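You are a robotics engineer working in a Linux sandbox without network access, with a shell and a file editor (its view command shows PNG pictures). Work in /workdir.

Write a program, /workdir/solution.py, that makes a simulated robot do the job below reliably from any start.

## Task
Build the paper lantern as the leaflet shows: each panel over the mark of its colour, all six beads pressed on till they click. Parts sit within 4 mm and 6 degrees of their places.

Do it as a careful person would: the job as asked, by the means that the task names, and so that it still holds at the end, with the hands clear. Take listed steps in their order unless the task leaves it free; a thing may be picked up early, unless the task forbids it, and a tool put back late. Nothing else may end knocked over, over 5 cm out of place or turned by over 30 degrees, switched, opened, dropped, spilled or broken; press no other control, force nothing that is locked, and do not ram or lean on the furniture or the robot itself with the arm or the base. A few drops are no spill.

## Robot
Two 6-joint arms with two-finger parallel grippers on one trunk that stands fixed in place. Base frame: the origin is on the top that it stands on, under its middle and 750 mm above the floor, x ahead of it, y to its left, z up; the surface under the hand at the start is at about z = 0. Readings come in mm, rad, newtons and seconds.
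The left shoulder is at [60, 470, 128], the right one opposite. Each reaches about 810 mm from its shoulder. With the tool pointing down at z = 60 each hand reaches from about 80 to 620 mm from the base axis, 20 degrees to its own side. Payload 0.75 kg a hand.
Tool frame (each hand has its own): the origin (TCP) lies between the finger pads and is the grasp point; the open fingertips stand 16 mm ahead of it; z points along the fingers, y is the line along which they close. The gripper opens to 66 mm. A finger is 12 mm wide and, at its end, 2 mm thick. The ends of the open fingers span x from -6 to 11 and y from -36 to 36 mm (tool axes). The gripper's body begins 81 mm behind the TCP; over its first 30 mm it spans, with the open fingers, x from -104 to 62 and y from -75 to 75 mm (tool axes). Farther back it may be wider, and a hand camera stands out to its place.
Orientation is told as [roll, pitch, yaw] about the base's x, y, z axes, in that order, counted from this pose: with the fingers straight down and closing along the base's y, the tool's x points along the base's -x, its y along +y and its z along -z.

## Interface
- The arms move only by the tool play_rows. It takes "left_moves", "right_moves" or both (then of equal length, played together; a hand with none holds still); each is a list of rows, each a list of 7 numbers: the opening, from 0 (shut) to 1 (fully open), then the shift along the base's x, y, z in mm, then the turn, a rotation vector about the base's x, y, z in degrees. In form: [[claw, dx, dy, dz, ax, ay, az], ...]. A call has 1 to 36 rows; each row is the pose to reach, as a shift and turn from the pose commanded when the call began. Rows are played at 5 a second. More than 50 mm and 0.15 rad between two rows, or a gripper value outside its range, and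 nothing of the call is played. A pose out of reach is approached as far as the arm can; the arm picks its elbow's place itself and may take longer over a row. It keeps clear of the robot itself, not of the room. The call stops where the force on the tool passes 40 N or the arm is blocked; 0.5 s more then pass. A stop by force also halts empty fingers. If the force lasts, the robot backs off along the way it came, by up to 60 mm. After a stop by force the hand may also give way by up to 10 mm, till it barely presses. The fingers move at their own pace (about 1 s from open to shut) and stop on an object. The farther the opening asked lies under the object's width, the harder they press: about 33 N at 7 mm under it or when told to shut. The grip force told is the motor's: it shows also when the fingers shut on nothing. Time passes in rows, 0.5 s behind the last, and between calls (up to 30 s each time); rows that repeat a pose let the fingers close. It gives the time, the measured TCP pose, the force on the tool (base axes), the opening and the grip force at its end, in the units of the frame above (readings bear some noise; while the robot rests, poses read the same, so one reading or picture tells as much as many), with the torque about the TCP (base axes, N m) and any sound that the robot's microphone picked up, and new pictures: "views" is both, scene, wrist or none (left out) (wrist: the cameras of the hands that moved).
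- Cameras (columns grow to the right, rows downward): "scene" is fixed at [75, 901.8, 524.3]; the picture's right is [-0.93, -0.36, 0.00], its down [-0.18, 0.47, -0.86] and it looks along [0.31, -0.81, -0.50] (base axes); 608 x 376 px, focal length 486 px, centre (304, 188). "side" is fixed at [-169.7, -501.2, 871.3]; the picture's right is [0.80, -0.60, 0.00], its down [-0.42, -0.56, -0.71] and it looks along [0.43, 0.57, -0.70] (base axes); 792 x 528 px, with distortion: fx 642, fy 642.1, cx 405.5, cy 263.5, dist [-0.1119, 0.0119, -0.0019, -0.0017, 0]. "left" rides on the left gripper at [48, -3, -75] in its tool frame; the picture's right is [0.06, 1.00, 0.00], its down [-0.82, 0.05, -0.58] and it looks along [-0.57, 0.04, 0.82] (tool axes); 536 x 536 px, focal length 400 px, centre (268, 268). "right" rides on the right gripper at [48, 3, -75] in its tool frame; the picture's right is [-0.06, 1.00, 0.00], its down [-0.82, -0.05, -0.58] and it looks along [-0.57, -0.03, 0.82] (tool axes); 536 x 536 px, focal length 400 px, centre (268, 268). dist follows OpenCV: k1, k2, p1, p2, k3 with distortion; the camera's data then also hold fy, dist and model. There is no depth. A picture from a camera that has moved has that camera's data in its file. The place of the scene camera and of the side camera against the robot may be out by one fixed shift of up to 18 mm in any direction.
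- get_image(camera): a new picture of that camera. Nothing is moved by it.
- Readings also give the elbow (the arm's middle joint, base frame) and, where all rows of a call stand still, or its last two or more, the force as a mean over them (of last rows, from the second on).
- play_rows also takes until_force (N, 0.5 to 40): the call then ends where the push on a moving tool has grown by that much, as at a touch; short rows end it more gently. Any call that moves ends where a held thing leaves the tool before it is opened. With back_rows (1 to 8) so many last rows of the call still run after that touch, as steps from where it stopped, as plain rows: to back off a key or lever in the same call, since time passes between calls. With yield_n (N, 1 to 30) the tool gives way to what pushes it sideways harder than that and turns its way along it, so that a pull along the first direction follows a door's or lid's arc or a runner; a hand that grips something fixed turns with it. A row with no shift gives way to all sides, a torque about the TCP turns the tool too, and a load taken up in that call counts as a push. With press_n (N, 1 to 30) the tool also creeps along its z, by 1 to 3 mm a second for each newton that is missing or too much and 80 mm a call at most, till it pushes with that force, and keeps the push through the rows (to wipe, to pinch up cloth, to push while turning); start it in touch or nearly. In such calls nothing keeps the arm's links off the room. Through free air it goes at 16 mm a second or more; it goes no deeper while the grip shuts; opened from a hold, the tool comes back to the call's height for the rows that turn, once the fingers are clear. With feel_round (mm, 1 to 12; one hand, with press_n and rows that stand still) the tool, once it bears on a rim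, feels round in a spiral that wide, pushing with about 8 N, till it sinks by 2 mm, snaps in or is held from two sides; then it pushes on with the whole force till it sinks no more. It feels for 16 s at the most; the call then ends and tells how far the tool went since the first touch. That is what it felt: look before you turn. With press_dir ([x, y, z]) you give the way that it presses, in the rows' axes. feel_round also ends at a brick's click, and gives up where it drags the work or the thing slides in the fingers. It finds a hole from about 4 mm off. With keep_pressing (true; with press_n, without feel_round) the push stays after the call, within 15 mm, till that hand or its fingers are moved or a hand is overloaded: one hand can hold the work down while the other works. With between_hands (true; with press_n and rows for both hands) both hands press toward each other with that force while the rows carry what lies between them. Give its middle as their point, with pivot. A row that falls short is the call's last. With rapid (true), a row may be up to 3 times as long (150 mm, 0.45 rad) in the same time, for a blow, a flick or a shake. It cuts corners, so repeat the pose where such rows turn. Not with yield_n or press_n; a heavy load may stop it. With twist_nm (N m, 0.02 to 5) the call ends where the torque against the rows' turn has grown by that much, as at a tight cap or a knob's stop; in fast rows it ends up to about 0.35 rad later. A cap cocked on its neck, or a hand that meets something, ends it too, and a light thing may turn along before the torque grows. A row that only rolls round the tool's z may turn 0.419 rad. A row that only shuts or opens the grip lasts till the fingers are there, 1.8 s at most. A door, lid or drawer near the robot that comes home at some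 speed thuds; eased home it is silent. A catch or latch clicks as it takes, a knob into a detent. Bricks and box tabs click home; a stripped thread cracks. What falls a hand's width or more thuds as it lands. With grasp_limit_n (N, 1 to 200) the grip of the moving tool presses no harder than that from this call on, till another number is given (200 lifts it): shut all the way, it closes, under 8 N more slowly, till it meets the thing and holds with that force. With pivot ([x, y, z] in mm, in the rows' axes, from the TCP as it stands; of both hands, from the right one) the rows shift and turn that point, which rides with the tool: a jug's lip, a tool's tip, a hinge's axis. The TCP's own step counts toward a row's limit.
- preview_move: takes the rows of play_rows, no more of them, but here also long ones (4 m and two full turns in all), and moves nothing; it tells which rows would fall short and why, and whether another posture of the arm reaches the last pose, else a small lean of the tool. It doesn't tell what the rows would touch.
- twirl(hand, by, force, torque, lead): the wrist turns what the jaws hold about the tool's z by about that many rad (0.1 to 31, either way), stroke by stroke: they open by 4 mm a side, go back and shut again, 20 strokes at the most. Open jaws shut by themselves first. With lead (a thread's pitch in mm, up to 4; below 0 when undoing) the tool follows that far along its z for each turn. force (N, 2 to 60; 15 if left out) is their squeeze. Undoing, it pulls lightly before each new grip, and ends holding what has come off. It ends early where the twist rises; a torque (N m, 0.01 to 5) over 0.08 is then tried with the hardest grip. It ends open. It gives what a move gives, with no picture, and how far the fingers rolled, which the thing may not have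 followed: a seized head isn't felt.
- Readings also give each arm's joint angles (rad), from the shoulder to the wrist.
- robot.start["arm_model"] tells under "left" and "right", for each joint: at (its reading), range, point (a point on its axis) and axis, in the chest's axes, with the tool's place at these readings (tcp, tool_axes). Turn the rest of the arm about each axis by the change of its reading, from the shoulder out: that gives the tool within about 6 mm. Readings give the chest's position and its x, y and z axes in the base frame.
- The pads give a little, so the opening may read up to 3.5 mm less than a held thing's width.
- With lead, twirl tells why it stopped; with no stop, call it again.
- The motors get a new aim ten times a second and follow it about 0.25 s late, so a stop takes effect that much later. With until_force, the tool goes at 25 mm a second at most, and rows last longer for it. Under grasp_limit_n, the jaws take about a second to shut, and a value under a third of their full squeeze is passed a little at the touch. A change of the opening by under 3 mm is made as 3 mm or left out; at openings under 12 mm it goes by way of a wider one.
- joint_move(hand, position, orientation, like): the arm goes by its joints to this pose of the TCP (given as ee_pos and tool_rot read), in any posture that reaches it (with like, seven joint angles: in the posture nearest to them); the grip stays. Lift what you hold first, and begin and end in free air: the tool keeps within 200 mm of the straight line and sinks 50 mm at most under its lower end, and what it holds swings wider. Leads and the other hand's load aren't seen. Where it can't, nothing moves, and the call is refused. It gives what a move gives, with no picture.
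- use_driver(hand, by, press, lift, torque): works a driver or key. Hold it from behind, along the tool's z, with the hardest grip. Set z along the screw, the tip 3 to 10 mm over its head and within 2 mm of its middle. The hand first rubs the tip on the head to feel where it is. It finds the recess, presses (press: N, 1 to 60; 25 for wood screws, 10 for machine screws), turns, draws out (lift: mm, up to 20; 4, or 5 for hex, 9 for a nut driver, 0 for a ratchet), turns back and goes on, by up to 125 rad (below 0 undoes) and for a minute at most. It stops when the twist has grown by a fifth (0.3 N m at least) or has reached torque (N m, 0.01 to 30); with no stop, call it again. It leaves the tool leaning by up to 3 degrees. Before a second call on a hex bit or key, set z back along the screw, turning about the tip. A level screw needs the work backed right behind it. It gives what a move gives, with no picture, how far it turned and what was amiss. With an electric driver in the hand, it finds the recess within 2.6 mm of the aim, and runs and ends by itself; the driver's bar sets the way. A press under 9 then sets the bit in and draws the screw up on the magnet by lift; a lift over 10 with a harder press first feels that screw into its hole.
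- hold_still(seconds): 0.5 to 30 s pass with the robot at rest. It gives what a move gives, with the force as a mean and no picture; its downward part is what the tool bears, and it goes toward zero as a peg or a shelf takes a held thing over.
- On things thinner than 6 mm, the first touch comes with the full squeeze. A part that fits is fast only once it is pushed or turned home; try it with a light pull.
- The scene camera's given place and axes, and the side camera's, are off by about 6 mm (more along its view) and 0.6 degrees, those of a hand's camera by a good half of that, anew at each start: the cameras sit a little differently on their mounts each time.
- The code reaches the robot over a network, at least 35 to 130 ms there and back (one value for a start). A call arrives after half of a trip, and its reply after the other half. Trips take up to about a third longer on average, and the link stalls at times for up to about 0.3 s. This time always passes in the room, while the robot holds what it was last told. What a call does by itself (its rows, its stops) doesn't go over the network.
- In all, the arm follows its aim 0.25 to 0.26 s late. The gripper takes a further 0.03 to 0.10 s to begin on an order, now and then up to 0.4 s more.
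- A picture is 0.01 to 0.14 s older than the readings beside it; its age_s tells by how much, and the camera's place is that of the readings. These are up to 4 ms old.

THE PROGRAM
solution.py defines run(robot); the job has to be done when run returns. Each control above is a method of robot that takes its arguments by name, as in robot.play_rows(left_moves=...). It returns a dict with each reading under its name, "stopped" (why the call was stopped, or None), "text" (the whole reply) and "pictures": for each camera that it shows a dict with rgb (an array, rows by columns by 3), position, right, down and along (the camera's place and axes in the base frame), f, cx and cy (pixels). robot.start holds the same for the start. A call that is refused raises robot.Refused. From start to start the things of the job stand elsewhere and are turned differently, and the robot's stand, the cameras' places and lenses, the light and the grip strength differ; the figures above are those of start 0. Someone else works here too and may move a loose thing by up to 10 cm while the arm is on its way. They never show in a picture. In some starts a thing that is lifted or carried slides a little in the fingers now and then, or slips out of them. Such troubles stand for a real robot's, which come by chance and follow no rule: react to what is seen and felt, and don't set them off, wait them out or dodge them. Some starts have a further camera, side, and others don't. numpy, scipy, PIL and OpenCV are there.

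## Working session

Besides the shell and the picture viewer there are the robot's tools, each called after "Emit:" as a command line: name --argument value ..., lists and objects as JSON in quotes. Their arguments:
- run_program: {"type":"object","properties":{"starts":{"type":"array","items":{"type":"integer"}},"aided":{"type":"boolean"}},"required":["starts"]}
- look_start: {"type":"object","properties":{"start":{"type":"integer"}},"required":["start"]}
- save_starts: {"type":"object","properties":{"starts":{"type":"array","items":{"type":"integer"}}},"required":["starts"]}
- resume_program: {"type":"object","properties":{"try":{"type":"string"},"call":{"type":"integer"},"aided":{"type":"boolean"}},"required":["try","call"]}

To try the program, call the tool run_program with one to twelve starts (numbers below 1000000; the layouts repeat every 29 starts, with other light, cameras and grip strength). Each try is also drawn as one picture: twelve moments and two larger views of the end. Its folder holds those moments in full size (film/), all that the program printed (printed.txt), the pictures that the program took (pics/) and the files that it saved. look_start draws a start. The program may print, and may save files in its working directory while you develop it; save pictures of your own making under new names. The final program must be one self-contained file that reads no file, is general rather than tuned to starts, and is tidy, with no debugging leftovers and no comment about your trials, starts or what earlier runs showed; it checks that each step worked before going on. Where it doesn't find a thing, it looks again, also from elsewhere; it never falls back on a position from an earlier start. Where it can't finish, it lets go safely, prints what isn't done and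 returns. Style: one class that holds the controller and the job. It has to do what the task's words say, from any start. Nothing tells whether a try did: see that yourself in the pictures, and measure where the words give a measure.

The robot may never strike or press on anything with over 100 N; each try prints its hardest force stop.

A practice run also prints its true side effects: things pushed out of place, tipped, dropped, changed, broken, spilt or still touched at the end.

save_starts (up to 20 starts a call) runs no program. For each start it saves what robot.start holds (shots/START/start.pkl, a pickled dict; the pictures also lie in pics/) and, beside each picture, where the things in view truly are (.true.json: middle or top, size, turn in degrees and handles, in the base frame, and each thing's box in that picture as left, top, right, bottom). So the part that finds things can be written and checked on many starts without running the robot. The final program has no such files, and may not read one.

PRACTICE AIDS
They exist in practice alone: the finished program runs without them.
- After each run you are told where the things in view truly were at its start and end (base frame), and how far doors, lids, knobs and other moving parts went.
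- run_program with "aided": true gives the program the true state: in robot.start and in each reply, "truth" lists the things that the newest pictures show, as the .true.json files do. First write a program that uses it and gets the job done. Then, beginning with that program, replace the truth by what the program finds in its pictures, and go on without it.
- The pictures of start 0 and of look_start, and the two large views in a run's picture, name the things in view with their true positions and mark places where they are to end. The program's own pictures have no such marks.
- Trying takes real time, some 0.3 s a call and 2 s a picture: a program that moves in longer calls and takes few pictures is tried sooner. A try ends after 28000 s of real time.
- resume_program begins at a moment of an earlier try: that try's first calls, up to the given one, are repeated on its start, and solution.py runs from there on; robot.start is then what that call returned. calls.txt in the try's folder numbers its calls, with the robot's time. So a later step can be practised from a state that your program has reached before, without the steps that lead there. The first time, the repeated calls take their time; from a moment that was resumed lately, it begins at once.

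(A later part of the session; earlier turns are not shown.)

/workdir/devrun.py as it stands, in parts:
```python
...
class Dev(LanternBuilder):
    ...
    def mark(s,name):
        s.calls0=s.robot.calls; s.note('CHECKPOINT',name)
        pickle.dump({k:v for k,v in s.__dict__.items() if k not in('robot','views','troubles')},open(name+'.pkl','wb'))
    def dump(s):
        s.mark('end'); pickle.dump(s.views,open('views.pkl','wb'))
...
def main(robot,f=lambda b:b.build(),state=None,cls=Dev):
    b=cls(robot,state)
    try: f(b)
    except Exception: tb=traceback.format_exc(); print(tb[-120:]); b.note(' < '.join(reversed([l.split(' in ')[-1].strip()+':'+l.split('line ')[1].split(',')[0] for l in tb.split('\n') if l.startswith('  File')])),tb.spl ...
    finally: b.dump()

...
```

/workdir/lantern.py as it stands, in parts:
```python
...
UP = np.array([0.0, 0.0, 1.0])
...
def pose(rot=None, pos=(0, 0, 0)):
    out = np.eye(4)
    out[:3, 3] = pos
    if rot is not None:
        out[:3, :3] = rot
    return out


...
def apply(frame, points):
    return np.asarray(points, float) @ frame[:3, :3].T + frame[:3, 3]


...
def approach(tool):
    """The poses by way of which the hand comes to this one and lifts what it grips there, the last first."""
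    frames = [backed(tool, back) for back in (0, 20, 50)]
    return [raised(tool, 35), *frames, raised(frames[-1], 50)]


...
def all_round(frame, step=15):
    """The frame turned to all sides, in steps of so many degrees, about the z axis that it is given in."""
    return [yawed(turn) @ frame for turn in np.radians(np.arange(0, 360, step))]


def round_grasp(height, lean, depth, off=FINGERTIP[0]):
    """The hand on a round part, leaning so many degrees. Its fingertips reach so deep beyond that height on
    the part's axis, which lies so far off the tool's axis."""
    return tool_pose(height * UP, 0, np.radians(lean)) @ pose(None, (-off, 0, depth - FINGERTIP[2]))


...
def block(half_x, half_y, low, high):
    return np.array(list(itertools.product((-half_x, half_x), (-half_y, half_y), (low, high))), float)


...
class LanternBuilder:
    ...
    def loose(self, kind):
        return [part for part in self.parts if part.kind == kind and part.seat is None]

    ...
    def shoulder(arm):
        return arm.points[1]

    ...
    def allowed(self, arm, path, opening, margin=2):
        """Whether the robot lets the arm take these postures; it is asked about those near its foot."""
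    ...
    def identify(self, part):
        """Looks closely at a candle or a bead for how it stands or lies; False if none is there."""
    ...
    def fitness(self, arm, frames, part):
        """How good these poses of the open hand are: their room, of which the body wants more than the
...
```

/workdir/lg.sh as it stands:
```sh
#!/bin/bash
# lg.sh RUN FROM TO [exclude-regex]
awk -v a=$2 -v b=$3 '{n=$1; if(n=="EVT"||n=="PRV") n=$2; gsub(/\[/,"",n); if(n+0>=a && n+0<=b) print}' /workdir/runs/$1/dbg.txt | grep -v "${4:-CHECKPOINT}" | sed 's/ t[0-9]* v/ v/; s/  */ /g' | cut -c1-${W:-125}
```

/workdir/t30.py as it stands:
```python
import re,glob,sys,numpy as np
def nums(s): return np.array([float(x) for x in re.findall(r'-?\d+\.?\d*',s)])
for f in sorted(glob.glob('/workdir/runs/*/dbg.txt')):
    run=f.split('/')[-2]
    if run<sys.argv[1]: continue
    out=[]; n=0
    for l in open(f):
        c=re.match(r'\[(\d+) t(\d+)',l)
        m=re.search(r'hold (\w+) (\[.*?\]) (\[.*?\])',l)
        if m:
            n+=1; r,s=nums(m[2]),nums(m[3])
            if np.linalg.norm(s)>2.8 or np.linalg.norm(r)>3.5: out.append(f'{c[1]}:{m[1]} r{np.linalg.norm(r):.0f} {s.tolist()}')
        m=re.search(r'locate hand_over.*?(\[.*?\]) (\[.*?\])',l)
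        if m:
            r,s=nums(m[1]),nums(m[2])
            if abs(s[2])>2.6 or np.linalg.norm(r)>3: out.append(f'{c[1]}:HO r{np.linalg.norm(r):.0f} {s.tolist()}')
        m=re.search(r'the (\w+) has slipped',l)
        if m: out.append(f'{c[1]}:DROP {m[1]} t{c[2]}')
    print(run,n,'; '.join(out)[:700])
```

Emit:
run_program --starts '[290,298,308,292,294,295,302,311]'

```text
start 290: the program ran to its end; ended at 1513 s after 903 calls; force stops 0; side effects: none; picture: runs/082_start290/film.png
truly, at the start (base frame, mm): lantern base middle [234.0, 203.0, 20.0], turned -173.0 degrees; bamboo post middle [470.0, 505.0, 90.0], turned -90.0 degrees; bamboo post middle [470.0, 430.0, 90.0], turned -90.0 degrees; bamboo post middle [470.0, 355.0, 90.0], turned -90.0 degrees; bamboo post middle [410.0, 505.0, 90.0], turned -90.0 degrees; bamboo post middle [410.0, 430.0, 90.0], turned -90.0 degrees; bamboo post middle [410.0, 355.0, 90.0], turned -90.0 degrees; battery candle middle [300.0, 439.0, 42.0], turned -79.0 degrees; lantern roof middle [239.0, -147.0, 30.0], turned 104.0 degrees; red lantern panel middle [468.0, -69.0, 84.0], turned -90.0 degrees; yellow lantern panel middle [422.0, -69.0, 84.0], turned -90.0 degrees; green lantern panel middle [376.0, -69.0, 84.0], turned -90.0 degrees; red lantern panel middle [422.0, -159.0, 84.0], turned -90.0 degrees; yellow lantern panel middle [376.0, -159.0, 84.0], turned -90.0 degrees; green lantern panel middle [468.0, -159.0, 84.0], turned -90.0 degrees; gold bead middle [358.0, 330.0, 18.0], turned 153.0 degrees
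truly, at the end (base frame, mm): lantern base middle [234.0, 203.0, 20.0], turned -173.0 degrees; bamboo post middle [185.0, 268.0, 90.0], turned -144.0 degrees; bamboo post middle [152.0, 193.0, 90.0], turned -163.0 degrees; bamboo post middle [201.0, 127.0, 90.0], turned -163.0 degrees; bamboo post middle [267.0, 278.0, 90.0], turned -126.0 degrees; bamboo post middle [315.0, 212.0, 90.0], turned -117.0 degrees; bamboo post middle [283.0, 137.0, 90.0], turned -126.0 degrees; battery candle middle [233.0, 203.0, 66.0], turned -128.0 degrees; lantern roof middle [234.0, 203.0, 174.0], turned 127.0 degrees; red lantern panel middle [226.0, 273.0, 100.0], turned 6.0 degrees; yellow lantern panel middle [169.0, 230.0, 100.0], turned -112.0 degrees; green lantern panel middle [176.0, 160.0, 100.0], turned -54.0 degrees; red lantern panel middle [242.0, 132.0, 100.0], turned 6.0 degrees; yellow lantern panel middle [299.0, 174.0, 100.0], turned -112.0 degrees; green lantern panel middle [290.0, 245.0, 100.0], turned -53.0 degrees; gold bead middle [283.0, 137.0, 170.0], turned 101.0 degrees
The lantern is built.

start 298: the program ran to its end; ended at 1732 s after 1056 calls; force stops 0; side effects: none; picture: runs/082_start298/film.png
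truly, at the start (base frame, mm): lantern base middle [280.0, 165.0, 20.0], turned -83.0 degrees; bamboo post middle [470.0, 505.0, 90.0], turned -90.0 degrees; bamboo post middle [470.0, 430.0, 90.0], turned -90.0 degrees; bamboo post middle [470.0, 355.0, 90.0], turned -90.0 degrees; bamboo post middle [410.0, 505.0, 90.0], turned -90.0 degrees; bamboo post middle [410.0, 430.0, 90.0], turned -90.0 degrees; bamboo post middle [410.0, 355.0, 90.0], turned -90.0 degrees; battery candle middle [256.0, 355.0, 42.0], turned -167.0 degrees; lantern roof middle [181.0, -109.0, 30.0], turned 174.0 degrees; red lantern panel middle [474.0, -77.0, 84.0], turned -93.0 degrees; yellow lantern panel middle [428.0, -75.0, 84.0], turned -93.0 degrees; green lantern panel middle [383.0, -73.0, 84.0], turned -93.0 degrees; red lantern panel middle [424.0, -165.0, 84.0], turned -93.0 degrees; yellow lantern panel middle [378.0, -163.0, 84.0], turned -93.0 degrees; green lantern panel middle [470.0, -167.0, 84.0], turned -93.0 degrees; gold bead middle [316.0, 572.0, 9.0], turned -57.0 degrees
truly, at the end (base frame, mm): lantern base middle [280.0, 165.0, 20.0], turned -83.0 degrees; bamboo post middle [270.0, 246.0, 90.0], turned -140.0 degrees; bamboo post middle [346.0, 214.0, 90.0], turned -134.0 degrees; bamboo post middle [355.0, 132.0, 90.0], turned -133.0 degrees; bamboo post middle [205.0, 196.0, 90.0], turned -158.0 degrees; bamboo post middle [214.0, 115.0, 90.0], turned -156.0 degrees; bamboo post middle [290.0, 83.0, 90.0], turned -132.0 degrees; battery candle middle [280.0, 164.0, 66.0], turned 177.0 degrees; lantern roof middle [280.0, 164.0, 174.0], turned -143.0 degrees; red lantern panel middle [209.0, 156.0, 100.0], turned -83.0 degrees; yellow lantern panel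 middle [308.0, 229.0, 100.0], turned -22.0 degrees; green lantern panel middle [323.0, 108.0, 100.0], turned -143.0 degrees; red lantern panel middle [350.0, 172.0, 100.0], turned -84.0 degrees; yellow lantern panel middle [252.0, 99.0, 100.0], turned -22.0 degrees; green lantern panel middle [237.0, 222.0, 100.0], turned -143.0 degrees; gold bead middle [205.0, 196.0, 170.0], turned -144.0 degrees
Trouble 417 the fingers missed the bead
Trouble 444 the bead is not where it was
The lantern is built.

start 308: the program ran to its end; ended at 1476 s after 827 calls; force stops 0; side effects: none; picture: runs/082_start308/film.png
truly, at the start (base frame, mm): lantern base middle [240.0, 178.0, 20.0], turned 101.0 degrees; bamboo post middle [464.0, 507.0, 90.0], turned -90.0 degrees; bamboo post middle [463.0, 432.0, 90.0], turned -90.0 degrees; bamboo post middle [463.0, 357.0, 90.0], turned -90.0 degrees; bamboo post middle [404.0, 507.0, 90.0], turned -90.0 degrees; bamboo post middle [403.0, 432.0, 90.0], turned -90.0 degrees; bamboo post middle [403.0, 357.0, 90.0], turned -90.0 degrees; battery candle middle [213.0, 398.0, 42.0], turned 138.0 degrees; lantern roof middle [262.0, -93.0, 30.0], turned 5.0 degrees; red lantern panel middle [489.0, -35.0, 84.0], turned -90.0 degrees; yellow lantern panel middle [443.0, -35.0, 84.0], turned -90.0 degrees; green lantern panel middle [397.0, -35.0, 84.0], turned -90.0 degrees; red lantern panel middle [443.0, -125.0, 84.0], turned -90.0 degrees; yellow lantern panel middle [397.0, -125.0, 84.0], turned -90.0 degrees; green lantern panel middle [489.0, -125.0, 84.0], turned -90.0 degrees; gold bead middle [424.0, 470.0, 18.0], turned 121.0 degrees
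truly, at the end (base frame, mm): lantern base middle [240.0, 178.0, 20.0], turned 101.0 degrees; bamboo post middle [224.0, 258.0, 90.0], turned -129.0 degrees; bamboo post middle [302.0, 231.0, 90.0], turned -129.0 degrees; bamboo post middle [317.0, 151.0, 90.0], turned -126.0 degrees; bamboo post middle [162.0, 204.0, 90.0], turned -149.0 degrees; bamboo post middle [178.0, 124.0, 90.0], turned -169.0 degrees; bamboo post middle [256.0, 97.0, 90.0], turned -131.0 degrees; battery candle middle [239.0, 178.0, 66.0], turned 18.0 degrees; lantern roof middle [240.0, 178.0, 174.0], turned 41.0 degrees; red lantern panel middle [170.0, 165.0, 100.0], turned -80.0 degrees; yellow lantern panel middle [263.0, 245.0, 100.0], turned -18.0 degrees; green lantern panel middle [287.0, 125.0, 100.0], turned -139.0 degrees; red lantern panel middle [310.0, 191.0, 100.0], turned -80.0 degrees; yellow lantern panel middle [217.0, 111.0, 100.0], turned -19.0 degrees; green lantern panel middle [193.0, 232.0, 100.0], turned -139.0 degrees; gold bead middle [162.0, 205.0, 170.0], turned 15.0 degrees
The lantern is built.

start 292: the program ran to its end; ended at 1462 s after 749 calls; force stops 0; side effects: none; picture: runs/082_start292/film.png
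truly, at the start (base frame, mm): lantern base middle [285.0, 129.0, 20.0], turned -83.0 degrees; bamboo post middle [470.0, 455.0, 90.0], turned -90.0 degrees; bamboo post middle [470.0, 380.0, 90.0], turned -90.0 degrees; bamboo post middle [470.0, 305.0, 90.0], turned -90.0 degrees; bamboo post middle [410.0, 455.0, 90.0], turned -90.0 degrees; bamboo post middle [410.0, 380.0, 90.0], turned -90.0 degrees; bamboo post middle [410.0, 305.0, 90.0], turned -90.0 degrees; battery candle middle [215.0, 424.0, 42.0], turned 81.0 degrees; lantern roof middle [184.0, -151.0, 30.0], turned -151.0 degrees; red lantern panel middle [469.0, -110.0, 84.0], turned -87.0 degrees; yellow lantern panel middle [423.0, -113.0, 84.0], turned -87.0 degrees; green lantern panel middle [377.0, -115.0, 84.0], turned -87.0 degrees; red lantern panel middle [429.0, -202.0, 84.0], turned -87.0 degrees; yellow lantern panel middle [383.0, -205.0, 84.0], turned -87.0 degrees; green lantern panel middle [475.0, -200.0, 84.0], turned -87.0 degrees; gold bead middle [272.0, 344.0, 18.0], turned -105.0 degrees
truly, at the end (base frame, mm): lantern base middle [285.0, 129.0, 20.0], turned -83.0 degrees; bamboo post middle [276.0, 210.0, 90.0], turned -141.0 degrees; bamboo post middle [351.0, 177.0, 90.0], turned -133.0 degrees; bamboo post middle [361.0, 96.0, 90.0], turned -134.0 degrees; bamboo post middle [211.0, 161.0, 90.0], turned -153.0 degrees; bamboo post middle [219.0, 80.0, 90.0], turned -153.0 degrees; bamboo post middle [295.0, 47.0, 90.0], turned -134.0 degrees; battery candle middle [285.0, 128.0, 66.0], turned 128.0 degrees; lantern roof middle [286.0, 129.0, 174.0], turned -144.0 degrees; red lantern panel middle [215.0, 120.0, 100.0], turned -83.0 degrees; yellow lantern panel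 middle [313.0, 194.0, 100.0], turned -23.0 degrees; green lantern panel middle [328.0, 72.0, 100.0], turned -144.0 degrees; red lantern panel middle [356.0, 136.0, 100.0], turned -84.0 degrees; yellow lantern panel middle [257.0, 64.0, 100.0], turned -23.0 degrees; green lantern panel middle [243.0, 186.0, 100.0], turned -143.0 degrees; gold bead middle [361.0, 96.0, 170.0], turned -115.0 degrees
The lantern is built.

start 294: the program ran to its end; ended at 1598 s after 966 calls; force stops 0; side effects: none; picture: runs/082_start294/film.png
truly, at the start (base frame, mm): lantern base middle [221.0, 70.0, 20.0], turned 11.0 degrees; bamboo post middle [470.0, 455.0, 90.0], turned -90.0 degrees; bamboo post middle [470.0, 380.0, 90.0], turned -90.0 degrees; bamboo post middle [470.0, 305.0, 90.0], turned -90.0 degrees; bamboo post middle [410.0, 455.0, 90.0], turned -90.0 degrees; bamboo post middle [410.0, 380.0, 90.0], turned -90.0 degrees; bamboo post middle [410.0, 305.0, 90.0], turned -90.0 degrees; battery candle middle [210.0, 282.0, 42.0], turned -98.0 degrees; lantern roof middle [253.0, -251.0, 30.0], turned 85.0 degrees; red lantern panel middle [469.0, -122.0, 84.0], turned -89.0 degrees; yellow lantern panel middle [423.0, -122.0, 84.0], turned -89.0 degrees; green lantern panel middle [377.0, -123.0, 84.0], turned -89.0 degrees; red lantern panel middle [424.0, -212.0, 84.0], turned -89.0 degrees; yellow lantern panel middle [378.0, -213.0, 84.0], turned -89.0 degrees; green lantern panel middle [470.0, -212.0, 84.0], turned -89.0 degrees; gold bead middle [362.0, 474.0, 18.0], turned -166.0 degrees
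truly, at the end (base frame, mm): lantern base middle [221.0, 70.0, 20.0], turned 11.0 degrees; bamboo post middle [248.0, 148.0, 90.0], turned -159.0 degrees; bamboo post middle [140.0, 55.0, 90.0], turned -159.0 degrees; bamboo post middle [194.0, -7.0, 90.0], turned -159.0 degrees; bamboo post middle [167.0, 132.0, 90.0], turned -159.0 degrees; bamboo post middle [302.0, 86.0, 90.0], turned -139.0 degrees; bamboo post middle [274.0, 9.0, 90.0], turned -140.0 degrees; battery candle middle [221.0, 69.0, 66.0], turned -115.0 degrees; lantern roof middle [221.0, 70.0, 174.0], turned -109.0 degrees; red lantern panel middle [208.0, 139.0, 100.0], turned 11.0 degrees; yellow lantern panel middle [153.0, 94.0, 100.0], turned -109.0 degrees; green lantern panel middle [166.0, 24.0, 100.0], turned -50.0 degrees; red lantern panel middle [235.0, 1.0, 100.0], turned 10.0 degrees; yellow lantern panel middle [287.0, 48.0, 100.0], turned -109.0 degrees; green lantern panel middle [274.0, 117.0, 100.0], turned -50.0 degrees; gold bead middle [167.0, 132.0, 170.0], turned 128.0 degrees
Trouble 908 the panel is not where it was
Trouble 932 no clear way
The lantern is built.

start 295: the program ran to its end; ended at 1570 s after 1005 calls; force stops 0; side effects: none; picture: runs/082_start295/film.png
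truly, at the start (base frame, mm): lantern base middle [293.0, 174.0, 20.0], turned -90.0 degrees; bamboo post middle [469.0, 503.0, 90.0], turned -90.0 degrees; bamboo post middle [469.0, 428.0, 90.0], turned -90.0 degrees; bamboo post middle [468.0, 353.0, 90.0], turned -90.0 degrees; bamboo post middle [409.0, 503.0, 90.0], turned -90.0 degrees; bamboo post middle [409.0, 428.0, 90.0], turned -90.0 degrees; bamboo post middle [408.0, 353.0, 90.0], turned -90.0 degrees; battery candle middle [201.0, 425.0, 42.0], turned -18.0 degrees; lantern roof middle [226.0, -87.0, 30.0], turned -18.0 degrees; red lantern panel middle [463.0, -56.0, 84.0], turned -92.0 degrees; yellow lantern panel middle [417.0, -55.0, 84.0], turned -92.0 degrees; green lantern panel middle [371.0, -54.0, 84.0], turned -92.0 degrees; red lantern panel middle [414.0, -145.0, 84.0], turned -92.0 degrees; yellow lantern panel middle [368.0, -144.0, 84.0], turned -92.0 degrees; green lantern panel middle [460.0, -146.0, 84.0], turned -92.0 degrees; gold bead middle [242.0, 502.0, 18.0], turned 59.0 degrees
truly, at the end (base frame, mm): lantern base middle [293.0, 174.0, 20.0], turned -90.0 degrees; bamboo post middle [222.0, 216.0, 90.0], turned -150.0 degrees; bamboo post middle [221.0, 133.0, 90.0], turned -157.0 degrees; bamboo post middle [292.0, 92.0, 90.0], turned -161.0 degrees; bamboo post middle [293.0, 256.0, 90.0], turned -140.0 degrees; bamboo post middle [365.0, 214.0, 90.0], turned -122.0 degrees; bamboo post middle [363.0, 132.0, 90.0], turned -121.0 degrees; battery candle middle [293.0, 174.0, 66.0], turned 149.0 degrees; lantern roof middle [293.0, 174.0, 174.0], turned 30.0 degrees; red lantern panel middle [222.0, 174.0, 100.0], turned -91.0 degrees; yellow lantern panel middle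 [329.0, 235.0, 100.0], turned -31.0 degrees; green lantern panel middle [328.0, 113.0, 100.0], turned 30.0 degrees; red lantern panel middle [364.0, 173.0, 100.0], turned -91.0 degrees; yellow lantern panel middle [257.0, 113.0, 100.0], turned -30.0 degrees; green lantern panel middle [258.0, 236.0, 100.0], turned 30.0 degrees; gold bead middle [365.0, 214.0, 170.0], turned 14.0 degrees
The lantern is built.

start 302: the program ran to its end; ended at 1555 s after 925 calls; force stops 0; side effects: none; picture: runs/082_start302/film.png
truly, at the start (base frame, mm): lantern base middle [295.0, 192.0, 20.0], turned -88.0 degrees; bamboo post middle [470.0, 505.0, 90.0], turned -90.0 degrees; bamboo post middle [470.0, 430.0, 90.0], turned -90.0 degrees; bamboo post middle [470.0, 355.0, 90.0], turned -90.0 degrees; bamboo post middle [410.0, 505.0, 90.0], turned -90.0 degrees; bamboo post middle [410.0, 430.0, 90.0], turned -90.0 degrees; bamboo post middle [410.0, 355.0, 90.0], turned -90.0 degrees; battery candle middle [290.0, 438.0, 42.0], turned -21.0 degrees; lantern roof middle [224.0, -154.0, 30.0], turned 170.0 degrees; red lantern panel middle [481.0, -59.0, 84.0], turned -88.0 degrees; yellow lantern panel middle [435.0, -60.0, 84.0], turned -88.0 degrees; green lantern panel middle [389.0, -62.0, 84.0], turned -88.0 degrees; red lantern panel middle [438.0, -150.0, 84.0], turned -88.0 degrees; yellow lantern panel middle [392.0, -152.0, 84.0], turned -88.0 degrees; green lantern panel middle [484.0, -149.0, 84.0], turned -88.0 degrees; gold bead middle [177.0, 513.0, 9.0], turned 95.0 degrees
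truly, at the end (base frame, mm): lantern base middle [295.0, 192.0, 20.0], turned -88.0 degrees; bamboo post middle [223.0, 231.0, 90.0], turned -138.0 degrees; bamboo post middle [225.0, 149.0, 90.0], turned -139.0 degrees; bamboo post middle [297.0, 110.0, 90.0], turned -139.0 degrees; bamboo post middle [293.0, 274.0, 90.0], turned -135.0 degrees; bamboo post middle [365.0, 235.0, 90.0], turned -138.0 degrees; bamboo post middle [367.0, 153.0, 90.0], turned -118.0 degrees; battery candle middle [296.0, 192.0, 66.0], turned -36.0 degrees; lantern roof middle [295.0, 192.0, 174.0], turned -149.0 degrees; red lantern panel middle [224.0, 190.0, 100.0], turned -89.0 degrees; yellow lantern panel middle [328.0, 255.0, 100.0], turned -29.0 degrees; green lantern panel middle [332.0, 132.0, 100.0], turned 32.0 degrees; red lantern panel middle [366.0, 194.0, 100.0], turned -89.0 degrees; yellow lantern panel middle [261.0, 130.0, 100.0], turned -29.0 degrees; green lantern panel middle [257.0, 253.0, 100.0], turned 31.0 degrees; gold bead middle [224.0, 149.0, 170.0], turned 26.0 degrees
Trouble 155 the candle is not where it was
Trouble 872 the panel is not where it was
The lantern is built.

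start 311: the program ran to its end; ended at 1983 s after 1870 calls; force stops 0; side effects: none; picture: runs/082_start311/film.png
truly, at the start (base frame, mm): lantern base middle [266.0, 194.0, 20.0], turned 86.0 degrees; bamboo post middle [469.0, 506.0, 90.0], turned -90.0 degrees; bamboo post middle [469.0, 431.0, 90.0], turned -90.0 degrees; bamboo post middle [469.0, 356.0, 90.0], turned -90.0 degrees; bamboo post middle [409.0, 505.0, 90.0], turned -90.0 degrees; bamboo post middle [409.0, 430.0, 90.0], turned -90.0 degrees; bamboo post middle [409.0, 355.0, 90.0], turned -90.0 degrees; battery candle middle [279.0, 436.0, 42.0], turned -66.0 degrees; lantern roof middle [190.0, -152.0, 30.0], turned 167.0 degrees; red lantern panel middle [476.0, -60.0, 84.0], turned -88.0 degrees; yellow lantern panel middle [430.0, -62.0, 84.0], turned -88.0 degrees; green lantern panel middle [384.0, -64.0, 84.0], turned -88.0 degrees; red lantern panel middle [433.0, -152.0, 84.0], turned -88.0 degrees; yellow lantern panel middle [387.0, -154.0, 84.0], turned -88.0 degrees; green lantern panel middle [479.0, -150.0, 84.0], turned -88.0 degrees; gold bead middle [240.0, 382.0, 18.0], turned 43.0 degrees
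truly, at the end (base frame, mm): lantern base middle [266.0, 194.0, 20.0], turned 86.0 degrees; bamboo post middle [198.0, 240.0, 90.0], turned -149.0 degrees; bamboo post middle [193.0, 158.0, 90.0], turned -163.0 degrees; bamboo post middle [261.0, 112.0, 90.0], turned -144.0 degrees; bamboo post middle [271.0, 276.0, 90.0], turned -144.0 degrees; bamboo post middle [339.0, 231.0, 90.0], turned -124.0 degrees; bamboo post middle [335.0, 149.0, 90.0], turned -124.0 degrees; battery candle middle [266.0, 194.0, 66.0], turned -119.0 degrees; lantern roof middle [266.0, 195.0, 174.0], turned -154.0 degrees; red lantern panel middle [195.0, 198.0, 100.0], turned -93.0 degrees; yellow lantern panel middle [305.0, 254.0, 100.0], turned -33.0 degrees; green lantern panel middle [298.0, 131.0, 100.0], turned 27.0 degrees; red lantern panel middle [337.0, 189.0, 100.0], turned -95.0 degrees; yellow lantern panel middle [227.0, 135.0, 100.0], turned -33.0 degrees; green lantern panel middle [235.0, 259.0, 100.0], turned 26.0 degrees; gold bead middle [260.0, 112.0, 170.0], turned 7.0 degrees
Trouble 770 the bead has slipped out of the fingers
Trouble 1420 the bead has slipped out of the fingers
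Trouble 1683 stopped on the way (None)
The lantern is built.
```

```bash
cd /workdir; cp -r src src_v15; cp lantern.py final_v2.py; grep -E "TROUBLE|TIGHT" runs/082_start*/dbg.txt | cut -c1-210; echo; for r in 290 298 308; do grep -E "identify bead|plan left bead|CHECKPOINT s0[78]" runs/082_start$r/dbg.txt | sed -n 1,9p | cut -c1-110; echo; done; W=170 ./lg.sh 082_start298 395 445 | grep -v ^PRV
```

```text
runs/082_start294/dbg.txt:[908 t1466 v165] TROUBLE the panel is not where it was take:1580 < take_panel:1982 < set_panel:1938 < build:2134
runs/082_start294/dbg.txt:[932 t1518 v170] TIGHT hand_over [235.53  -9.93]
runs/082_start294/dbg.txt:[932 t1518 v170] TROUBLE no clear way travel:1063 < go:1069 < hand_over:2024 < set_panel:1943 < build:2134
runs/082_start298/dbg.txt:[417 t528 v77] TROUBLE the fingers missed the bead close_on:1593 < take:1582 < take_upright:1795 < set_bead:1891 < build:2134
runs/082_start298/dbg.txt:[444 t567 v86] TROUBLE the bead is not where it was take_upright:1792 < set_bead:1891 < build:2134
runs/082_start302/dbg.txt:[155 t256 v43] TROUBLE the candle is not where it was take_upright:1792 < set_candle:1856 < build:2134
runs/082_start302/dbg.txt:[872 t1434 v170] TROUBLE the panel is not where it was take:1580 < take_panel:1982 < set_panel:1938 < build:2134
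runs/082_start311/dbg.txt:[770 t893 v107] TROUBLE the bead has slipped out of the fingers check_grip:1039 < send:1027 < follow:1049 < travel:1064 < go:1069 < set_down:1751 < rearrange:1786 < take_upright:1796 <
runs/082_start311/dbg.txt:[1420 t1129 v117] TROUBLE the bead has slipped out of the fingers check_grip:1039 < send:1027 < follow:1049 < slide:1076 < take:1583 < rearrange:1785 < take_upright:1796 < set_bead:189
runs/082_start311/dbg.txt:[1683 t1545 v157] TROUBLE stopped on the way (None) travel:1066 < go:1069 < hand_over:2021 < set_panel:1943 < build:2134

[186 t315 v49] identify bead True [239.9 376.1   7.4] tilt 0
[213 t339 v53] identify bead True [161.6 378.8   8.5] tilt 89
[222 t339 v53] plan left bead [162. 379.   9.] score -inf lean False cpu 2.0
[231 t339 v53] plan left bead [162. 379.   9.] score -inf lean False cpu 1.5
[354 t339 v53] plan left bead [162. 379.   9.] score -3.1 lean 86 cpu 51.8
[372 t432 v55] CHECKPOINT s07
[424 t547 v72] CHECKPOINT s08
[430 t562 v75] identify bead True [361.7 326.7   8.3] tilt 0
[430 t562 v75] plan left bead [362. 327.   8.] score -1.6 lean 0 cpu 8.1

[223 t331 v50] identify bead True [190.9 363.9  -1.3] tilt 0
[239 t346 v53] identify bead True [199.9 330.6   7.6] tilt 88
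[251 t346 v53] plan left bead [200. 331.   8.] score -inf lean False cpu 2.5
[260 t346 v53] plan left bead [200. 331.   8.] score -9.7 lean 80 cpu 2.9
[277 t377 v55] CHECKPOINT s07
[332 t488 v72] CHECKPOINT s08
[390 t506 v76] identify bead True [190.9 365.3  -0.8] tilt 0
[408 t506 v76] plan left bead [191. 365.  -1.] score -9.3 lean 10 cpu 4.9
[444 t567 v86] identify bead False [331.  352.9   5. ] tilt 0

[225 t336 v49] identify bead True [183.4 345.2   8. ] tilt 83
[248 t336 v49] plan left bead [183. 345.   8.] score -inf lean False cpu 2.6
[269 t336 v49] plan left bead [183. 345.   8.] score -11.2 lean 100 cpu 3.3
[290 t379 v51] CHECKPOINT s07
[341 t491 v68] CHECKPOINT s08
[351 t507 v71] identify bead True [269.1 360.5   7.6] tilt 0
[351 t507 v71] plan left bead [269. 361.   8.] score -2.2 lean 0 cpu 7.4
[390 t581 v79] identify bead True [345.1 373.6   7.6] tilt 0
[390 t581 v79] plan left bead [345. 374.   8.] score -1.9 lean 0 cpu 8.4

[408 v76] plan left bead [191. 365. -1.] score -9.3 lean 10 cpu 4.9
[412 v77] locate take bead 1 share 0.70 good 32 [0.3 0.2 0. ] [-0.1 0.5 -0.1]
[414 v77] settle 0.41 in 2
[415 v77] slide lag [ 2.2 -0.2 6. ] [-2.0, 3.6, 32.5] open 27.6
[416 v77] grip left 27.0 -> 27.3 2.1
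[417 v77] TROUBLE the fingers missed the bead close_on:1593 < take:1582 < take_upright:1795 < set_bead:1891 < build:2134
[420 v77] grip left 66.0 -> 65.7 0.0
[438 v83] fit board 6 share 0.79 good 347 [ 0. 0. -0.] [ 0.1 1.6 -0.1]
[444 v86] identify bead False [331. 352.9 5. ] tilt 0
[444 v86] TROUBLE the bead is not where it was take_upright:1792 < set_bead:1891 < build:2134
```

```bash
cd /workdir && W=200 ./lg.sh 082_start311 330 1700 | grep -v ^PRV | grep -v "fit \|push\|snap" | head -90
```

```text
[330 v75] locate check_hold bead 1 share 0.62 good 22 [ 0.1 -0.3 0.1] [-0.7 0.4 3.2]
[330 v75] hold bead [-0.2 -0.1 -0.1] [ 1.7 -0.9 -2.7] open 16.9 z 17.2
[333 v75] settle 0.94 in 3
[334 v75] slide lag [-1.4 -0.2 1.3] [5.8, -6.5, 1.8] open 16.9
[335 v75] slide lag [-1.3 0.3 5. ] [0.8, -1.7, 8.9] open 16.9
[339 v75] grip left 24 -> 23.6 0.1
[341 v75] grip left 30 -> 29.9 0.1
[346 v78] locate verify bead 1 share 0.62 good 36 [-0.4 -0.1 0. ] [ 0.7 -0.7 -2.6]
[357 v81] identify bead True [231.1 383.7 7.8] tilt 0
[363 v81] plan left bead [231. 384. 8.] score -1.7 lean 0 cpu 8.3
[368 v82] locate take bead 1 share 0.67 good 39 [-0.3 -0.5 0. ] [ 0.3 0.2 -0.2]
[370 v82] settle 0.38 in 2
[371 v82] slide lag [-1. -0.8 1. ] [-0.3, -1.0, 3.0] open 26.8
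[372 v82] grip left 0 -> 16.7 33.1
[378 v83] locate check_hold bead 1 share 0.87 good 31 [-1.7 -1.1 0. ] [-0.4 0.6 2.4]
[378 v83] hold bead [ 0. -1.9 0.1] [ 2.1 -0.6 -2.2] open 16.7 z 19.6
[381 v83] settle 0.91 in 3
[382 v83] slide lag [1.1 0.6 2. ] [1.0, 0.3, 2.6] open 16.7
[383 v83] slide lag [ 1.4 -1.5 4.3] [2.8, -4.2, 10.9] open 16.7
[389 v83] grip left 24 -> 23.8 0.0
[391 v83] grip left 30 -> 29.7 0.1
[396 v86] locate verify bead 1 share 0.69 good 41 [-0.2 0.2 -0. ] [ 1.1 -0.9 -0.4]
[402 v89] identify bead True [324.6 466.4 7.4] tilt 0
[402 v89] plan left bead [325. 466. 7.] score -1.9 lean 0 cpu 7.7
[404 v90] locate take bead 1 share 0.63 good 37 [-0.1 -0.3 0. ] [ 0.1 0.3 -0. ]
[405 v90] settle 0.61 in 1
[406 v90] slide lag [ 0.1 1. -0.6] [0.2, 0.9, 2.8] open 26.6
[407 v90] grip left 0 -> 16.7 32.6
[410 v91] locate check_hold bead 1 share 0.86 good 30 [-1.2 -0.7 0. ] [-0. -0.1 -0. ]
[410 v91] hold bead [ 0.5 -1.2 -0.1] [ 0.7 -0.9 0.2] open 16.7 z 20.2
[412 v91] settle 0.36 in 2
[413 v91] slide lag [-0.3 -0.8 -0.7] [0.4, 0.4, 3.2] open 16.7
[414 v91] slide lag [ 0.9 -1.7 2.1] [2.6, -2.4, 9.2] open 16.7
[418 v91] grip left 24 -> 23.8 0.1
[420 v91] grip left 30 -> 29.9 0.1
[425 v94] locate verify bead 1 share 0.68 good 40 [-0.2 -0. -0. ] [ 0.5 -0.6 -1.4]
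[437 v97] identify bead True [284. 503.6 7.4] tilt 0
[437 v97] plan left bead [284. 504. 7.] score -2.0 lean 0 cpu 6.0
[441 v98] locate take bead 1 share 0.60 good 36 [ 0. -0.4 0. ] [-0.1 0.2 -0.1]
[443 v98] settle 0.99 in 2
[444 v98] slide lag [0.2 0.9 0.2] [1.6, -0.6, 2.0] open 26.8
[445 v98] grip left 0 -> 16.7 32.4
[448 v99] locate check_hold bead 1 share 0.84 good 28 [-3.8 -2.5 0.1] [-0.3 0.1 2.3]
[448 v99] hold bead [-0.5 -4.5 -0.1] [ 1.5 -0.6 -2.6] open 16.7 z 18.0
[452 v99] settle 0.92 in 4
[453 v99] slide lag [ 2.2 -0. 0.2] [0.8, -0.6, 3.0] open 16.7
[454 v99] slide lag [ 1.6 -0.6 4.4] [2.8, -4.5, 5.9] open 16.7
[462 v99] grip left 24 -> 23.6 0.0
[464 v99] grip left 30 -> 29.7 0.0
[469 v102] locate verify bead 1 share 0.72 good 42 [ 0. 0.1 -0. ] [1.1 0.7 0.3]
[501 v106] identify bead True [173.7 490.9 10.6] tilt 108
[504 v106] plan left bead [174. 491. 11.] score -inf lean False cpu 1.4
[507 v106] plan left bead [174. 491. 11.] score -inf lean False cpu 1.6
[749 v106] plan left bead [174. 491. 11.] score -19.6 lean 138 cpu 53.5
[753 v107] locate take bead 1 share 0.34 good 22 [ 0. -0. -0.] [-1.7 0.4 -0.1]
[755 v107] settle 0.68 in 2
[756 v107] slide lag [-0.2 0. 0.6] [1.1, -0.7, 2.9] open 26.6
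[757 v107] grip left 0 -> 16.6 32.7
EVT 770 892.6 stopped in row 1 (left hand): the held thing left the tool; the commanded pose is now the measured one ['stopped in row 1 (left hand): the held thing left the tool; the commanded pose is
[770 v107] TROUBLE the bead has slipped out of the fingers check_grip:1039 < send:1027 < follow:1049 < travel:1064 < go:1069 < set_down:1751 < rearrange:1786 < take_upright:1796 < set_bead:1891 < buil
[773 v107] grip left 66.0 -> 66.1 0.0
[808 v116] identify bead True [166.2 461.3 2.9] tilt 23
[808 v116] plan left bead [166. 461. 3.] score -inf lean False cpu 1.1
[816 v116] plan left bead [166. 461. 3.] score -inf lean False cpu 2.0
[824 v116] plan left bead [166. 461. 3.] score -inf lean False cpu 2.4
[1227 v116] plan left bead [166. 461. 3.] score -28.4 lean 47 cpu 48.1
[1409 v116] plan left bead [166. 461. 3.] score -10.0 lean 57 cpu 43.6
[1415 v117] locate take bead 1 share 0.40 good 25 [-0.1 -0.1 -0. ] [-0.4 0. 0. ]
[1417 v117] settle 0.29 in 2
[1418 v117] slide lag [ 0.3 -0.3 0.4] [1.3, -0.4, 2.5] open 27.0
[1419 v117] grip left 0 -> 14.2 33.1
EVT 1420 1129.1 stopped in row 3 (left hand): the held thing left the tool; the commanded pose is now the measured one ['stopped in row 3 (left hand): the held thing left the tool; the commanded pose 
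[1420 v117] TROUBLE the bead has slipped out of the fingers check_grip:1039 < send:1027 < follow:1049 < slide:1076 < take:1583 < rearrange:1785 < take_upright:1796 < set_bead:1891 < build:2134
[1423 v117] grip left 66.0 -> 66.1 0.1
[1445 v126] identify bead True [419.8 466.7 7.3] tilt 0
[1445 v126] plan left bead [420. 467. 7.] score -2.8 lean 0 cpu 5.9
[1447 v127] locate take bead 1 share 0.78 good 47 [ 0.1 -0.4 0. ] [-0.2 0.4 -0. ]
[1448 v127] settle 1.06 in 1
[1449 v127] slide lag [1.5 0.5 0.3] [1.3, 0.0, 1.9] open 27.0
[1450 v127] grip left 0 -> 15.8 33.0
[1453 v128] locate check_hold bead 1 share 0.80 good 29 [0.6 0.8 0.2] [ 0.3 -1.1 -0.6]
[1453 v128] hold bead [ 0.1 1. -0.2] [-0.5 -0.8 0.9] open 15.8 z 21.7
[1455 v128] settle 0.58 in 2
[1456 v128] slide lag [-0.1 -0.8 0. ] [-0.1, 0.7, 1.1] open 15.8
[1457 v128] slide lag [-0. 0. 1.9] [2.9, -4.0, 2.1] open 15.8
[1467 v128] grip left 24 -> 23.6 0.0
[1469 v128] grip left 30 -> 29.5 0.0
[1474 v131] locate verify bead 1 share 0.58 good 34 [-0.1 -0.2 0. ] [-0.3 -0.9 -1. ]
[1496 v134] identify bead True [156.2 471.3 6.8] tilt 84
[1496 v134] plan left bead [156. 471. 7.] score -inf lean False cpu 1.0
```

```bash
cd /workdir && W=220 ./lg.sh 082_start311 1496 1700 | grep -v ^PRV | grep -v "fit \|push\|snap" | head -70; sed -n 745,772p runs/082_start311/calls.txt | grep -v preview; python3 t30.py 082
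```

```text
[1496 v134] identify bead True [156.2 471.3 6.8] tilt 84
[1496 v134] plan left bead [156. 471. 7.] score -inf lean False cpu 1.0
[1496 v134] plan left bead [156. 471. 7.] score -inf lean False cpu 1.3
[1539 v134] plan left bead [156. 471. 7.] score -7.1 lean 50 cpu 36.6
[1545 v135] locate take bead 1 share 0.59 good 38 [ 0.1 0.2 -0. ] [-0.2 0.1 -0.1]
[1547 v135] settle 0.62 in 2
[1548 v135] slide lag [-0.6 0.5 -0.1] [1.8, -0.6, 2.5] open 26.6
[1549 v135] grip left 0 -> 20.7 32.8
EVT 1550 1295.6 None ["left hand out of reach, approached as far as the arm can: row 4 (row 4: the arm would meet the robot's body; short by 11.0 mm and 0.0 rad)"]
[1555 v136] locate check_hold bead 1 share 0.79 good 41 [-1.6 0.6 0.1] [ 1. -0.6 -0.2]
[1555 v136] hold bead [ 0. 1.7 -0. ] [ 0. -1.6 -0. ] open 20.7 z 15.6
[1556 v136] settle 2.42 in 1
[1557 v136] slide lag [0.5 0.2 1.3] [-6.4, 0.8, 7.7] open 20.7
[1558 v136] grip left 27.0 -> 26.6 0.2
[1570 v139] identify bead True [303.4 366.1 14.7] tilt 84
[1572 v139] plan left bead [303. 366. 15.] score -7.5 lean 40 cpu 3.5
[1574 v140] locate take bead 1 share 0.63 good 41 [-0.1 0.1 0. ] [-0.6 -0.4 -0.1]
[1577 v140] settle 1.02 in 3
[1578 v140] slide lag [-1.3 -0.9 -0.2] [2.2, -0.5, 2.4] open 26.6
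[1579 v140] grip left 0 -> 16.7 32.9
[1586 v141] locate check_hold bead 1 share 0.74 good 25 [-2.5 -2.7 -0.1] [ 1.8 -0.8 0.1]
[1586 v141] hold bead [ 0.4 -3.6 0.1] [-1. -0.5 0.9] open 16.7 z 19.1
[1587 v141] settle 1.59 in 1
[1588 v141] slide lag [ 1.6 -1.3 1.7] [-0.5, -3.0, 4.1] open 16.7
[1589 v141] grip left 27.0 -> 26.6 0.0
[1601 v144] identify bead True [311.7 374.6 7.5] tilt 0
[1601 v144] plan left bead [312. 375. 7.] score -2.3 lean 0 cpu 6.1
[1606 v145] locate take bead 1 share 0.64 good 38 [-0.3 -0.5 0. ] [ 0.3 -0.2 -0.1]
[1609 v145] settle 0.26 in 3
[1610 v145] slide lag [-0.3 -0. 0.1] [0.2, 1.0, 2.4] open 26.8
[1611 v145] grip left 0 -> 16.7 33.3
[1616 v146] locate check_hold bead 1 share 0.53 good 19 [ 0.1 -0. -0. ] [-0.4 1.1 1.5]
[1616 v146] hold bead [0. 0.2 0.1] [ 1.8 -0.8 -1.4] open 16.7 z 19.1
[1618 v146] settle 0.34 in 2
[1619 v146] slide lag [ 1.5 0.8 -1.2] [1.3, 0.5, 1.8] open 16.7
[1620 v146] slide lag [ 2.5 -1.7 3.4] [0.6, -2.0, 10.8] open 16.7
[1626 v146] grip left 24 -> 23.8 0.1
[1628 v146] grip left 30 -> 29.9 0.1
[1633 v149] locate verify bead 1 share 0.51 good 30 [-0.2 0.4 0. ] [ 0.4 -0.4 0. ]
[1635 v149] grip left 66.0 -> 65.9 0.1
[1635 v149] plan right panel [468. -58. 7.] score -4.7 lean 50 cpu 0.0
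[1635 v149] plan left panel [468. -58. 7.] score 3.6 lean 50 cpu 0.0
[1635 v149] plan right panel [ 426. -150. 7.] score 1.0 lean 50 cpu 0.0
[1637 v150] locate take panel 1 share 0.57 good 48 [-0.5 0.4 0.3] [-0.7 -0.5 -0.3]
[1639 v150] settle 1.04 in 2
[1640 v150] slide lag [-0.6 -1.5 -1.9] [-4.0, -2.2, 0.2] open 25.9
[1641 v150] grip right 0 -> 11.0 33.1
[1648 v152] locate hand_over panel 2 share 0.63 good 130 [ 0.9 -1. -0.7] [ 4.9 0.7 -1. ]
[1650 v152] settle 0.75 in 2
[1651 v152] slide lag [-1.4 -0. 0.6] [0.2, -0.1, 3.4] open 25.7
[1652 v152] grip left 0 -> 11.0 33.3
[1653 v152] grip right 26.0 -> 25.7 0.1
[1655 v152] grip right 66.0 -> 65.9 0.1
[1662 v155] locate check_hold panel 3 share 0.62 good 250 [-0.2 0.5 1.1] [ 1.8 -0.1 0.9]
[1662 v155] hold panel [ 0. -0. -1.1] [ 0.7 1. -1.1] open 10.8 z 155.9
[1665 v155] settle 0.91 in 3
[1666 v155] glide True [ 2.7 19.5 154.3] lag -1.3 [-4.3, 3.6, -3.7] open 10.8
[1667 v155] glide True [ 1.8 15.7 155.1] lag -0.7 [0.1, -0.6, 2.2] open 10.8
[1668 v155] glide False [ 2.3 16.5 163. ] lag 7.5 [0.1, 3.0, 14.8] open 11.0
[1669 v155] glide True [ 1.5 17.5 152.9] lag -2.9 [-3.5, 3.7, -2.5] open 10.8
[1670 v155] glide True [ 2.1 14.1 156. ] lag -0.0 [2.2, 1.2, 7.7] open 10.8
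[1671 v155] grip left 26.0 -> 25.7 0.0
[1673 v156] locate verify panel 1 share 0.67 good 51 [ 0.2 -0.1 0.4] [-0.2 0.3 0.5]
[1675 v156] grip left 66.0 -> 65.9 0.0
[1675 v156] plan right panel [468. -58. 7.] score -3.0 lean 50 cpu 0.1
[1675 v156] plan left panel [468. -58. 7.] score 3.6 lean 50 cpu 0.0
[1677 v157] locate take panel 1 share 0.63 good 56 [-0.9 0. -0. ] [-0.5 -3.2 0. ]
[1678 v157] settle 1.04 in 1
[1679 v157] slide lag [ 1. -1.3 0.6] [-5.9, -3.3, -0.1] open 25.7
[1680 v157] grip right 0 -> 11.0 33.2
752 879.2 s play_rows
753 879.4 s get_image
754 881.4 s play_rows
755 883.0 s play_rows
756 885.1 s play_rows
757 886.5 s play_rows
758 888.2 s play_rows
770 892.6 s play_rows
771 893.4 s play_rows
772 895.5 s play_rows
082_start290 23 368:bead r5 [-1.0, 1.2, 0.7]; 543:bead r5 [2.3, 0.7, -2.5]; 643:bead r5 [-0.7, 0.6, 2.4]
082_start292 23 61:post r0 [-1.0, 0.9, 2.5]; 292:bead r4 [2.1, 0.8, -3.5]
082_start294 22 692:bead r5 [0.4, 0.1, -0.6]
082_start295 23 78:post r1 [-1.6, 0.2, 2.3]; 385:bead r5 [0.8, -0.1, -1.0]; 665:bead r5 [0.6, 0.1, -0.2]
082_start298 26 45:post r1 [-1.0, -0.5, 2.8]; 273:bead r5 [-0.9, -0.5, 1.4]; 482:bead r6 [0.2, -0.4, -1.2]; 687:bead r5 [0.4, -0.4, 0.8]; 724:bead r6 [0.7, -0.2, 1.1]; 778:bead r5 [0.8, -0.4, -2.6]
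082_start302 22 60:post r0 [-1.4, -0.0, 2.5]; 371:bead r5 [0.1, -0.3, 1.5]; 745:panel r1 [3.6, -0.3, -0.1]
082_start308 22 63:post r0 [-1.4, 0.3, 3.3]; 110:post r1 [-1.6, 0.3, 2.8]; 363:bead r4 [1.3, 0.1, -2.3]; 399:bead r4 [-0.2, 0.3, 1.3]; 486:bead r5 [-0.0, 0.1, 1.4]
082_start311 23 65:post r0 [-1.0, -0.3, 3.0]; 330:bead r0 [1.7, -0.9, -2.7]; 378:bead r2 [2.1, -0.6, -2.2]; 448:bead r5 [1.5, -0.6, -2.6]; 770:DROP bead t893; 1420:DROP bead t1129; 1586:bead r4 [-1.0, -0.5, 0.9]; 1706:panel r2 [3.1, -0.3, -0.3]; 1844:HO r3 [6.9, -7.0, 1.6]
```

```bash
cd /workdir && grep CHECKPOINT runs/082_start311/dbg.txt | sed -n 12,16p; grep -n '"board"' src/*.py | cut -c1-170; W=220 ./lg.sh 082_start311 1680 1700 | grep -v ^PRV | head; cat > e71.py <<'E'
from devrun import *
import lantern
def table(b):
    a=b.left; S=b.shoulder(a)
    part=min(b.loose('bead'),key=lambda p:np.linalg.norm((p.frame[:3,3]-S)[:2]))
    b.identify(part); b.mark('tight')
    c=apply(part.frame,9*UP); out=[]; b.board.shape=[block(155,110,0,4)]
    for lean in range(-65,51,5):
        for k,g in enumerate(all_round(round_grasp(9,lean,1.5,1.2),10)):
            T=pose(None,c-9*UP)@g
            s,path=b.fitness(a,approach(T),part)
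            if path is None: continue
            m=-1
            for margin in (0,4,8,14):
                if not b.allowed(a,path,27,margin): break
                m=margin
            out.append((lean,k*10,m))
    pickle.dump((c,out),open('table.pk','wb'))
E
cat > solution.py <<'E'
import sys; sys.path.insert(0,'/workdir')
from e71 import *
def run(robot): main(robot, table)
E
```

```text
[425 t682 v94] CHECKPOINT s11
[469 t754 v102] CHECKPOINT s12
[770 t893 v107] CHECKPOINT t770
[1420 t1129 v117] CHECKPOINT t1420
[1474 t1220 v131] CHECKPOINT s13
src/a_head.py:197:    "board": [block(155, 110, 0, BOARD_TOP)],
src/b_vision.py:146:          "board": box_edge(BOARD_TOP * UP, (155, 0, 0), (0, 110, 0), 14, "any", 8)}
src/d_find.py:86:        guesses = [scan(views, MODELS["board"][::3], yawed(turn, about), (60, 80), 3.0)[0]
src/d_find.py:89:                       (1e-4, 1e-4, 0.1, 20, 20, 0.1), MODELS["board"])
src/d_find.py:92:        self.board = self.board or self.add_part("board", fit.frame)
[1680 v157] grip right 0 -> 11.0 33.2
EVT 1683 1544.8 None ['right hand out of reach, approached as far as the arm can: row 9 (row 9: the arm is stretched; short by 6.0 mm and 0.0 rad)']
[1683 v157] TROUBLE stopped on the way (None) travel:1066 < go:1069 < hand_over:2021 < set_panel:1943 < build:2134
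[1691 v159] locate hand_over panel 2 share 0.51 good 136 [ 0.5 -0.2 -0.1] [3.5 1. 1.6]
[1694 v159] settle 1.08 in 3
[1695 v159] slide lag [1.2 0.8 1.9] [1.8, 0.0, 2.9] open 25.7
[1696 v159] grip left 0 -> 11.2 33.1
[1697 v159] grip right 26.0 -> 25.7 0.1
[1699 v159] grip right 66.0 -> 65.9 0.0
```

Emit:
resume_program --try "082_start311" --call 469

```text
start 311: the program ran to its end; ended at 799 s after 109 calls; force stops 0; side effects: none; picture: runs/083_start311/film.png
truly, at the start (base frame, mm): lantern base middle [266.0, 194.0, 20.0], turned 86.0 degrees; bamboo post middle [469.0, 506.0, 90.0], turned -90.0 degrees; bamboo post middle [469.0, 431.0, 90.0], turned -90.0 degrees; bamboo post middle [469.0, 356.0, 90.0], turned -90.0 degrees; bamboo post middle [409.0, 505.0, 90.0], turned -90.0 degrees; bamboo post middle [409.0, 430.0, 90.0], turned -90.0 degrees; bamboo post middle [409.0, 355.0, 90.0], turned -90.0 degrees; battery candle middle [279.0, 436.0, 42.0], turned -66.0 degrees; lantern roof middle [190.0, -152.0, 30.0], turned 167.0 degrees; red lantern panel middle [476.0, -60.0, 84.0], turned -88.0 degrees; yellow lantern panel middle [430.0, -62.0, 84.0], turned -88.0 degrees; green lantern panel middle [384.0, -64.0, 84.0], turned -88.0 degrees; red lantern panel middle [433.0, -152.0, 84.0], turned -88.0 degrees; yellow lantern panel middle [387.0, -154.0, 84.0], turned -88.0 degrees; green lantern panel middle [479.0, -150.0, 84.0], turned -88.0 degrees; gold bead middle [240.0, 382.0, 18.0], turned 43.0 degrees
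truly, at the end (base frame, mm): lantern base middle [266.0, 194.0, 20.0], turned 86.0 degrees; bamboo post middle [197.0, 240.0, 90.0], turned -152.0 degrees; bamboo post middle [193.0, 158.0, 90.0], turned -154.0 degrees; bamboo post middle [261.0, 112.0, 90.0], turned -142.0 degrees; bamboo post middle [271.0, 276.0, 90.0], turned -138.0 degrees; bamboo post middle [339.0, 230.0, 90.0], turned -124.0 degrees; bamboo post middle [334.0, 149.0, 90.0], turned -124.0 degrees; battery candle middle [266.0, 194.0, 66.0], turned -119.0 degrees; lantern roof middle [266.0, 195.0, 174.0], turned -154.0 degrees; red lantern panel middle [476.0, -60.0, 84.0], turned -88.0 degrees; yellow lantern panel middle [430.0, -62.0, 84.0], turned -88.0 degrees; green lantern panel middle [384.0, -64.0, 84.0], turned -88.0 degrees; red lantern panel middle [433.0, -152.0, 84.0], turned -88.0 degrees; yellow lantern panel middle [387.0, -154.0, 84.0], turned -88.0 degrees; green lantern panel middle [479.0, -150.0, 84.0], turned -88.0 degrees; gold bead middle [261.0, 112.0, 170.0], turned 8.0 degrees
```

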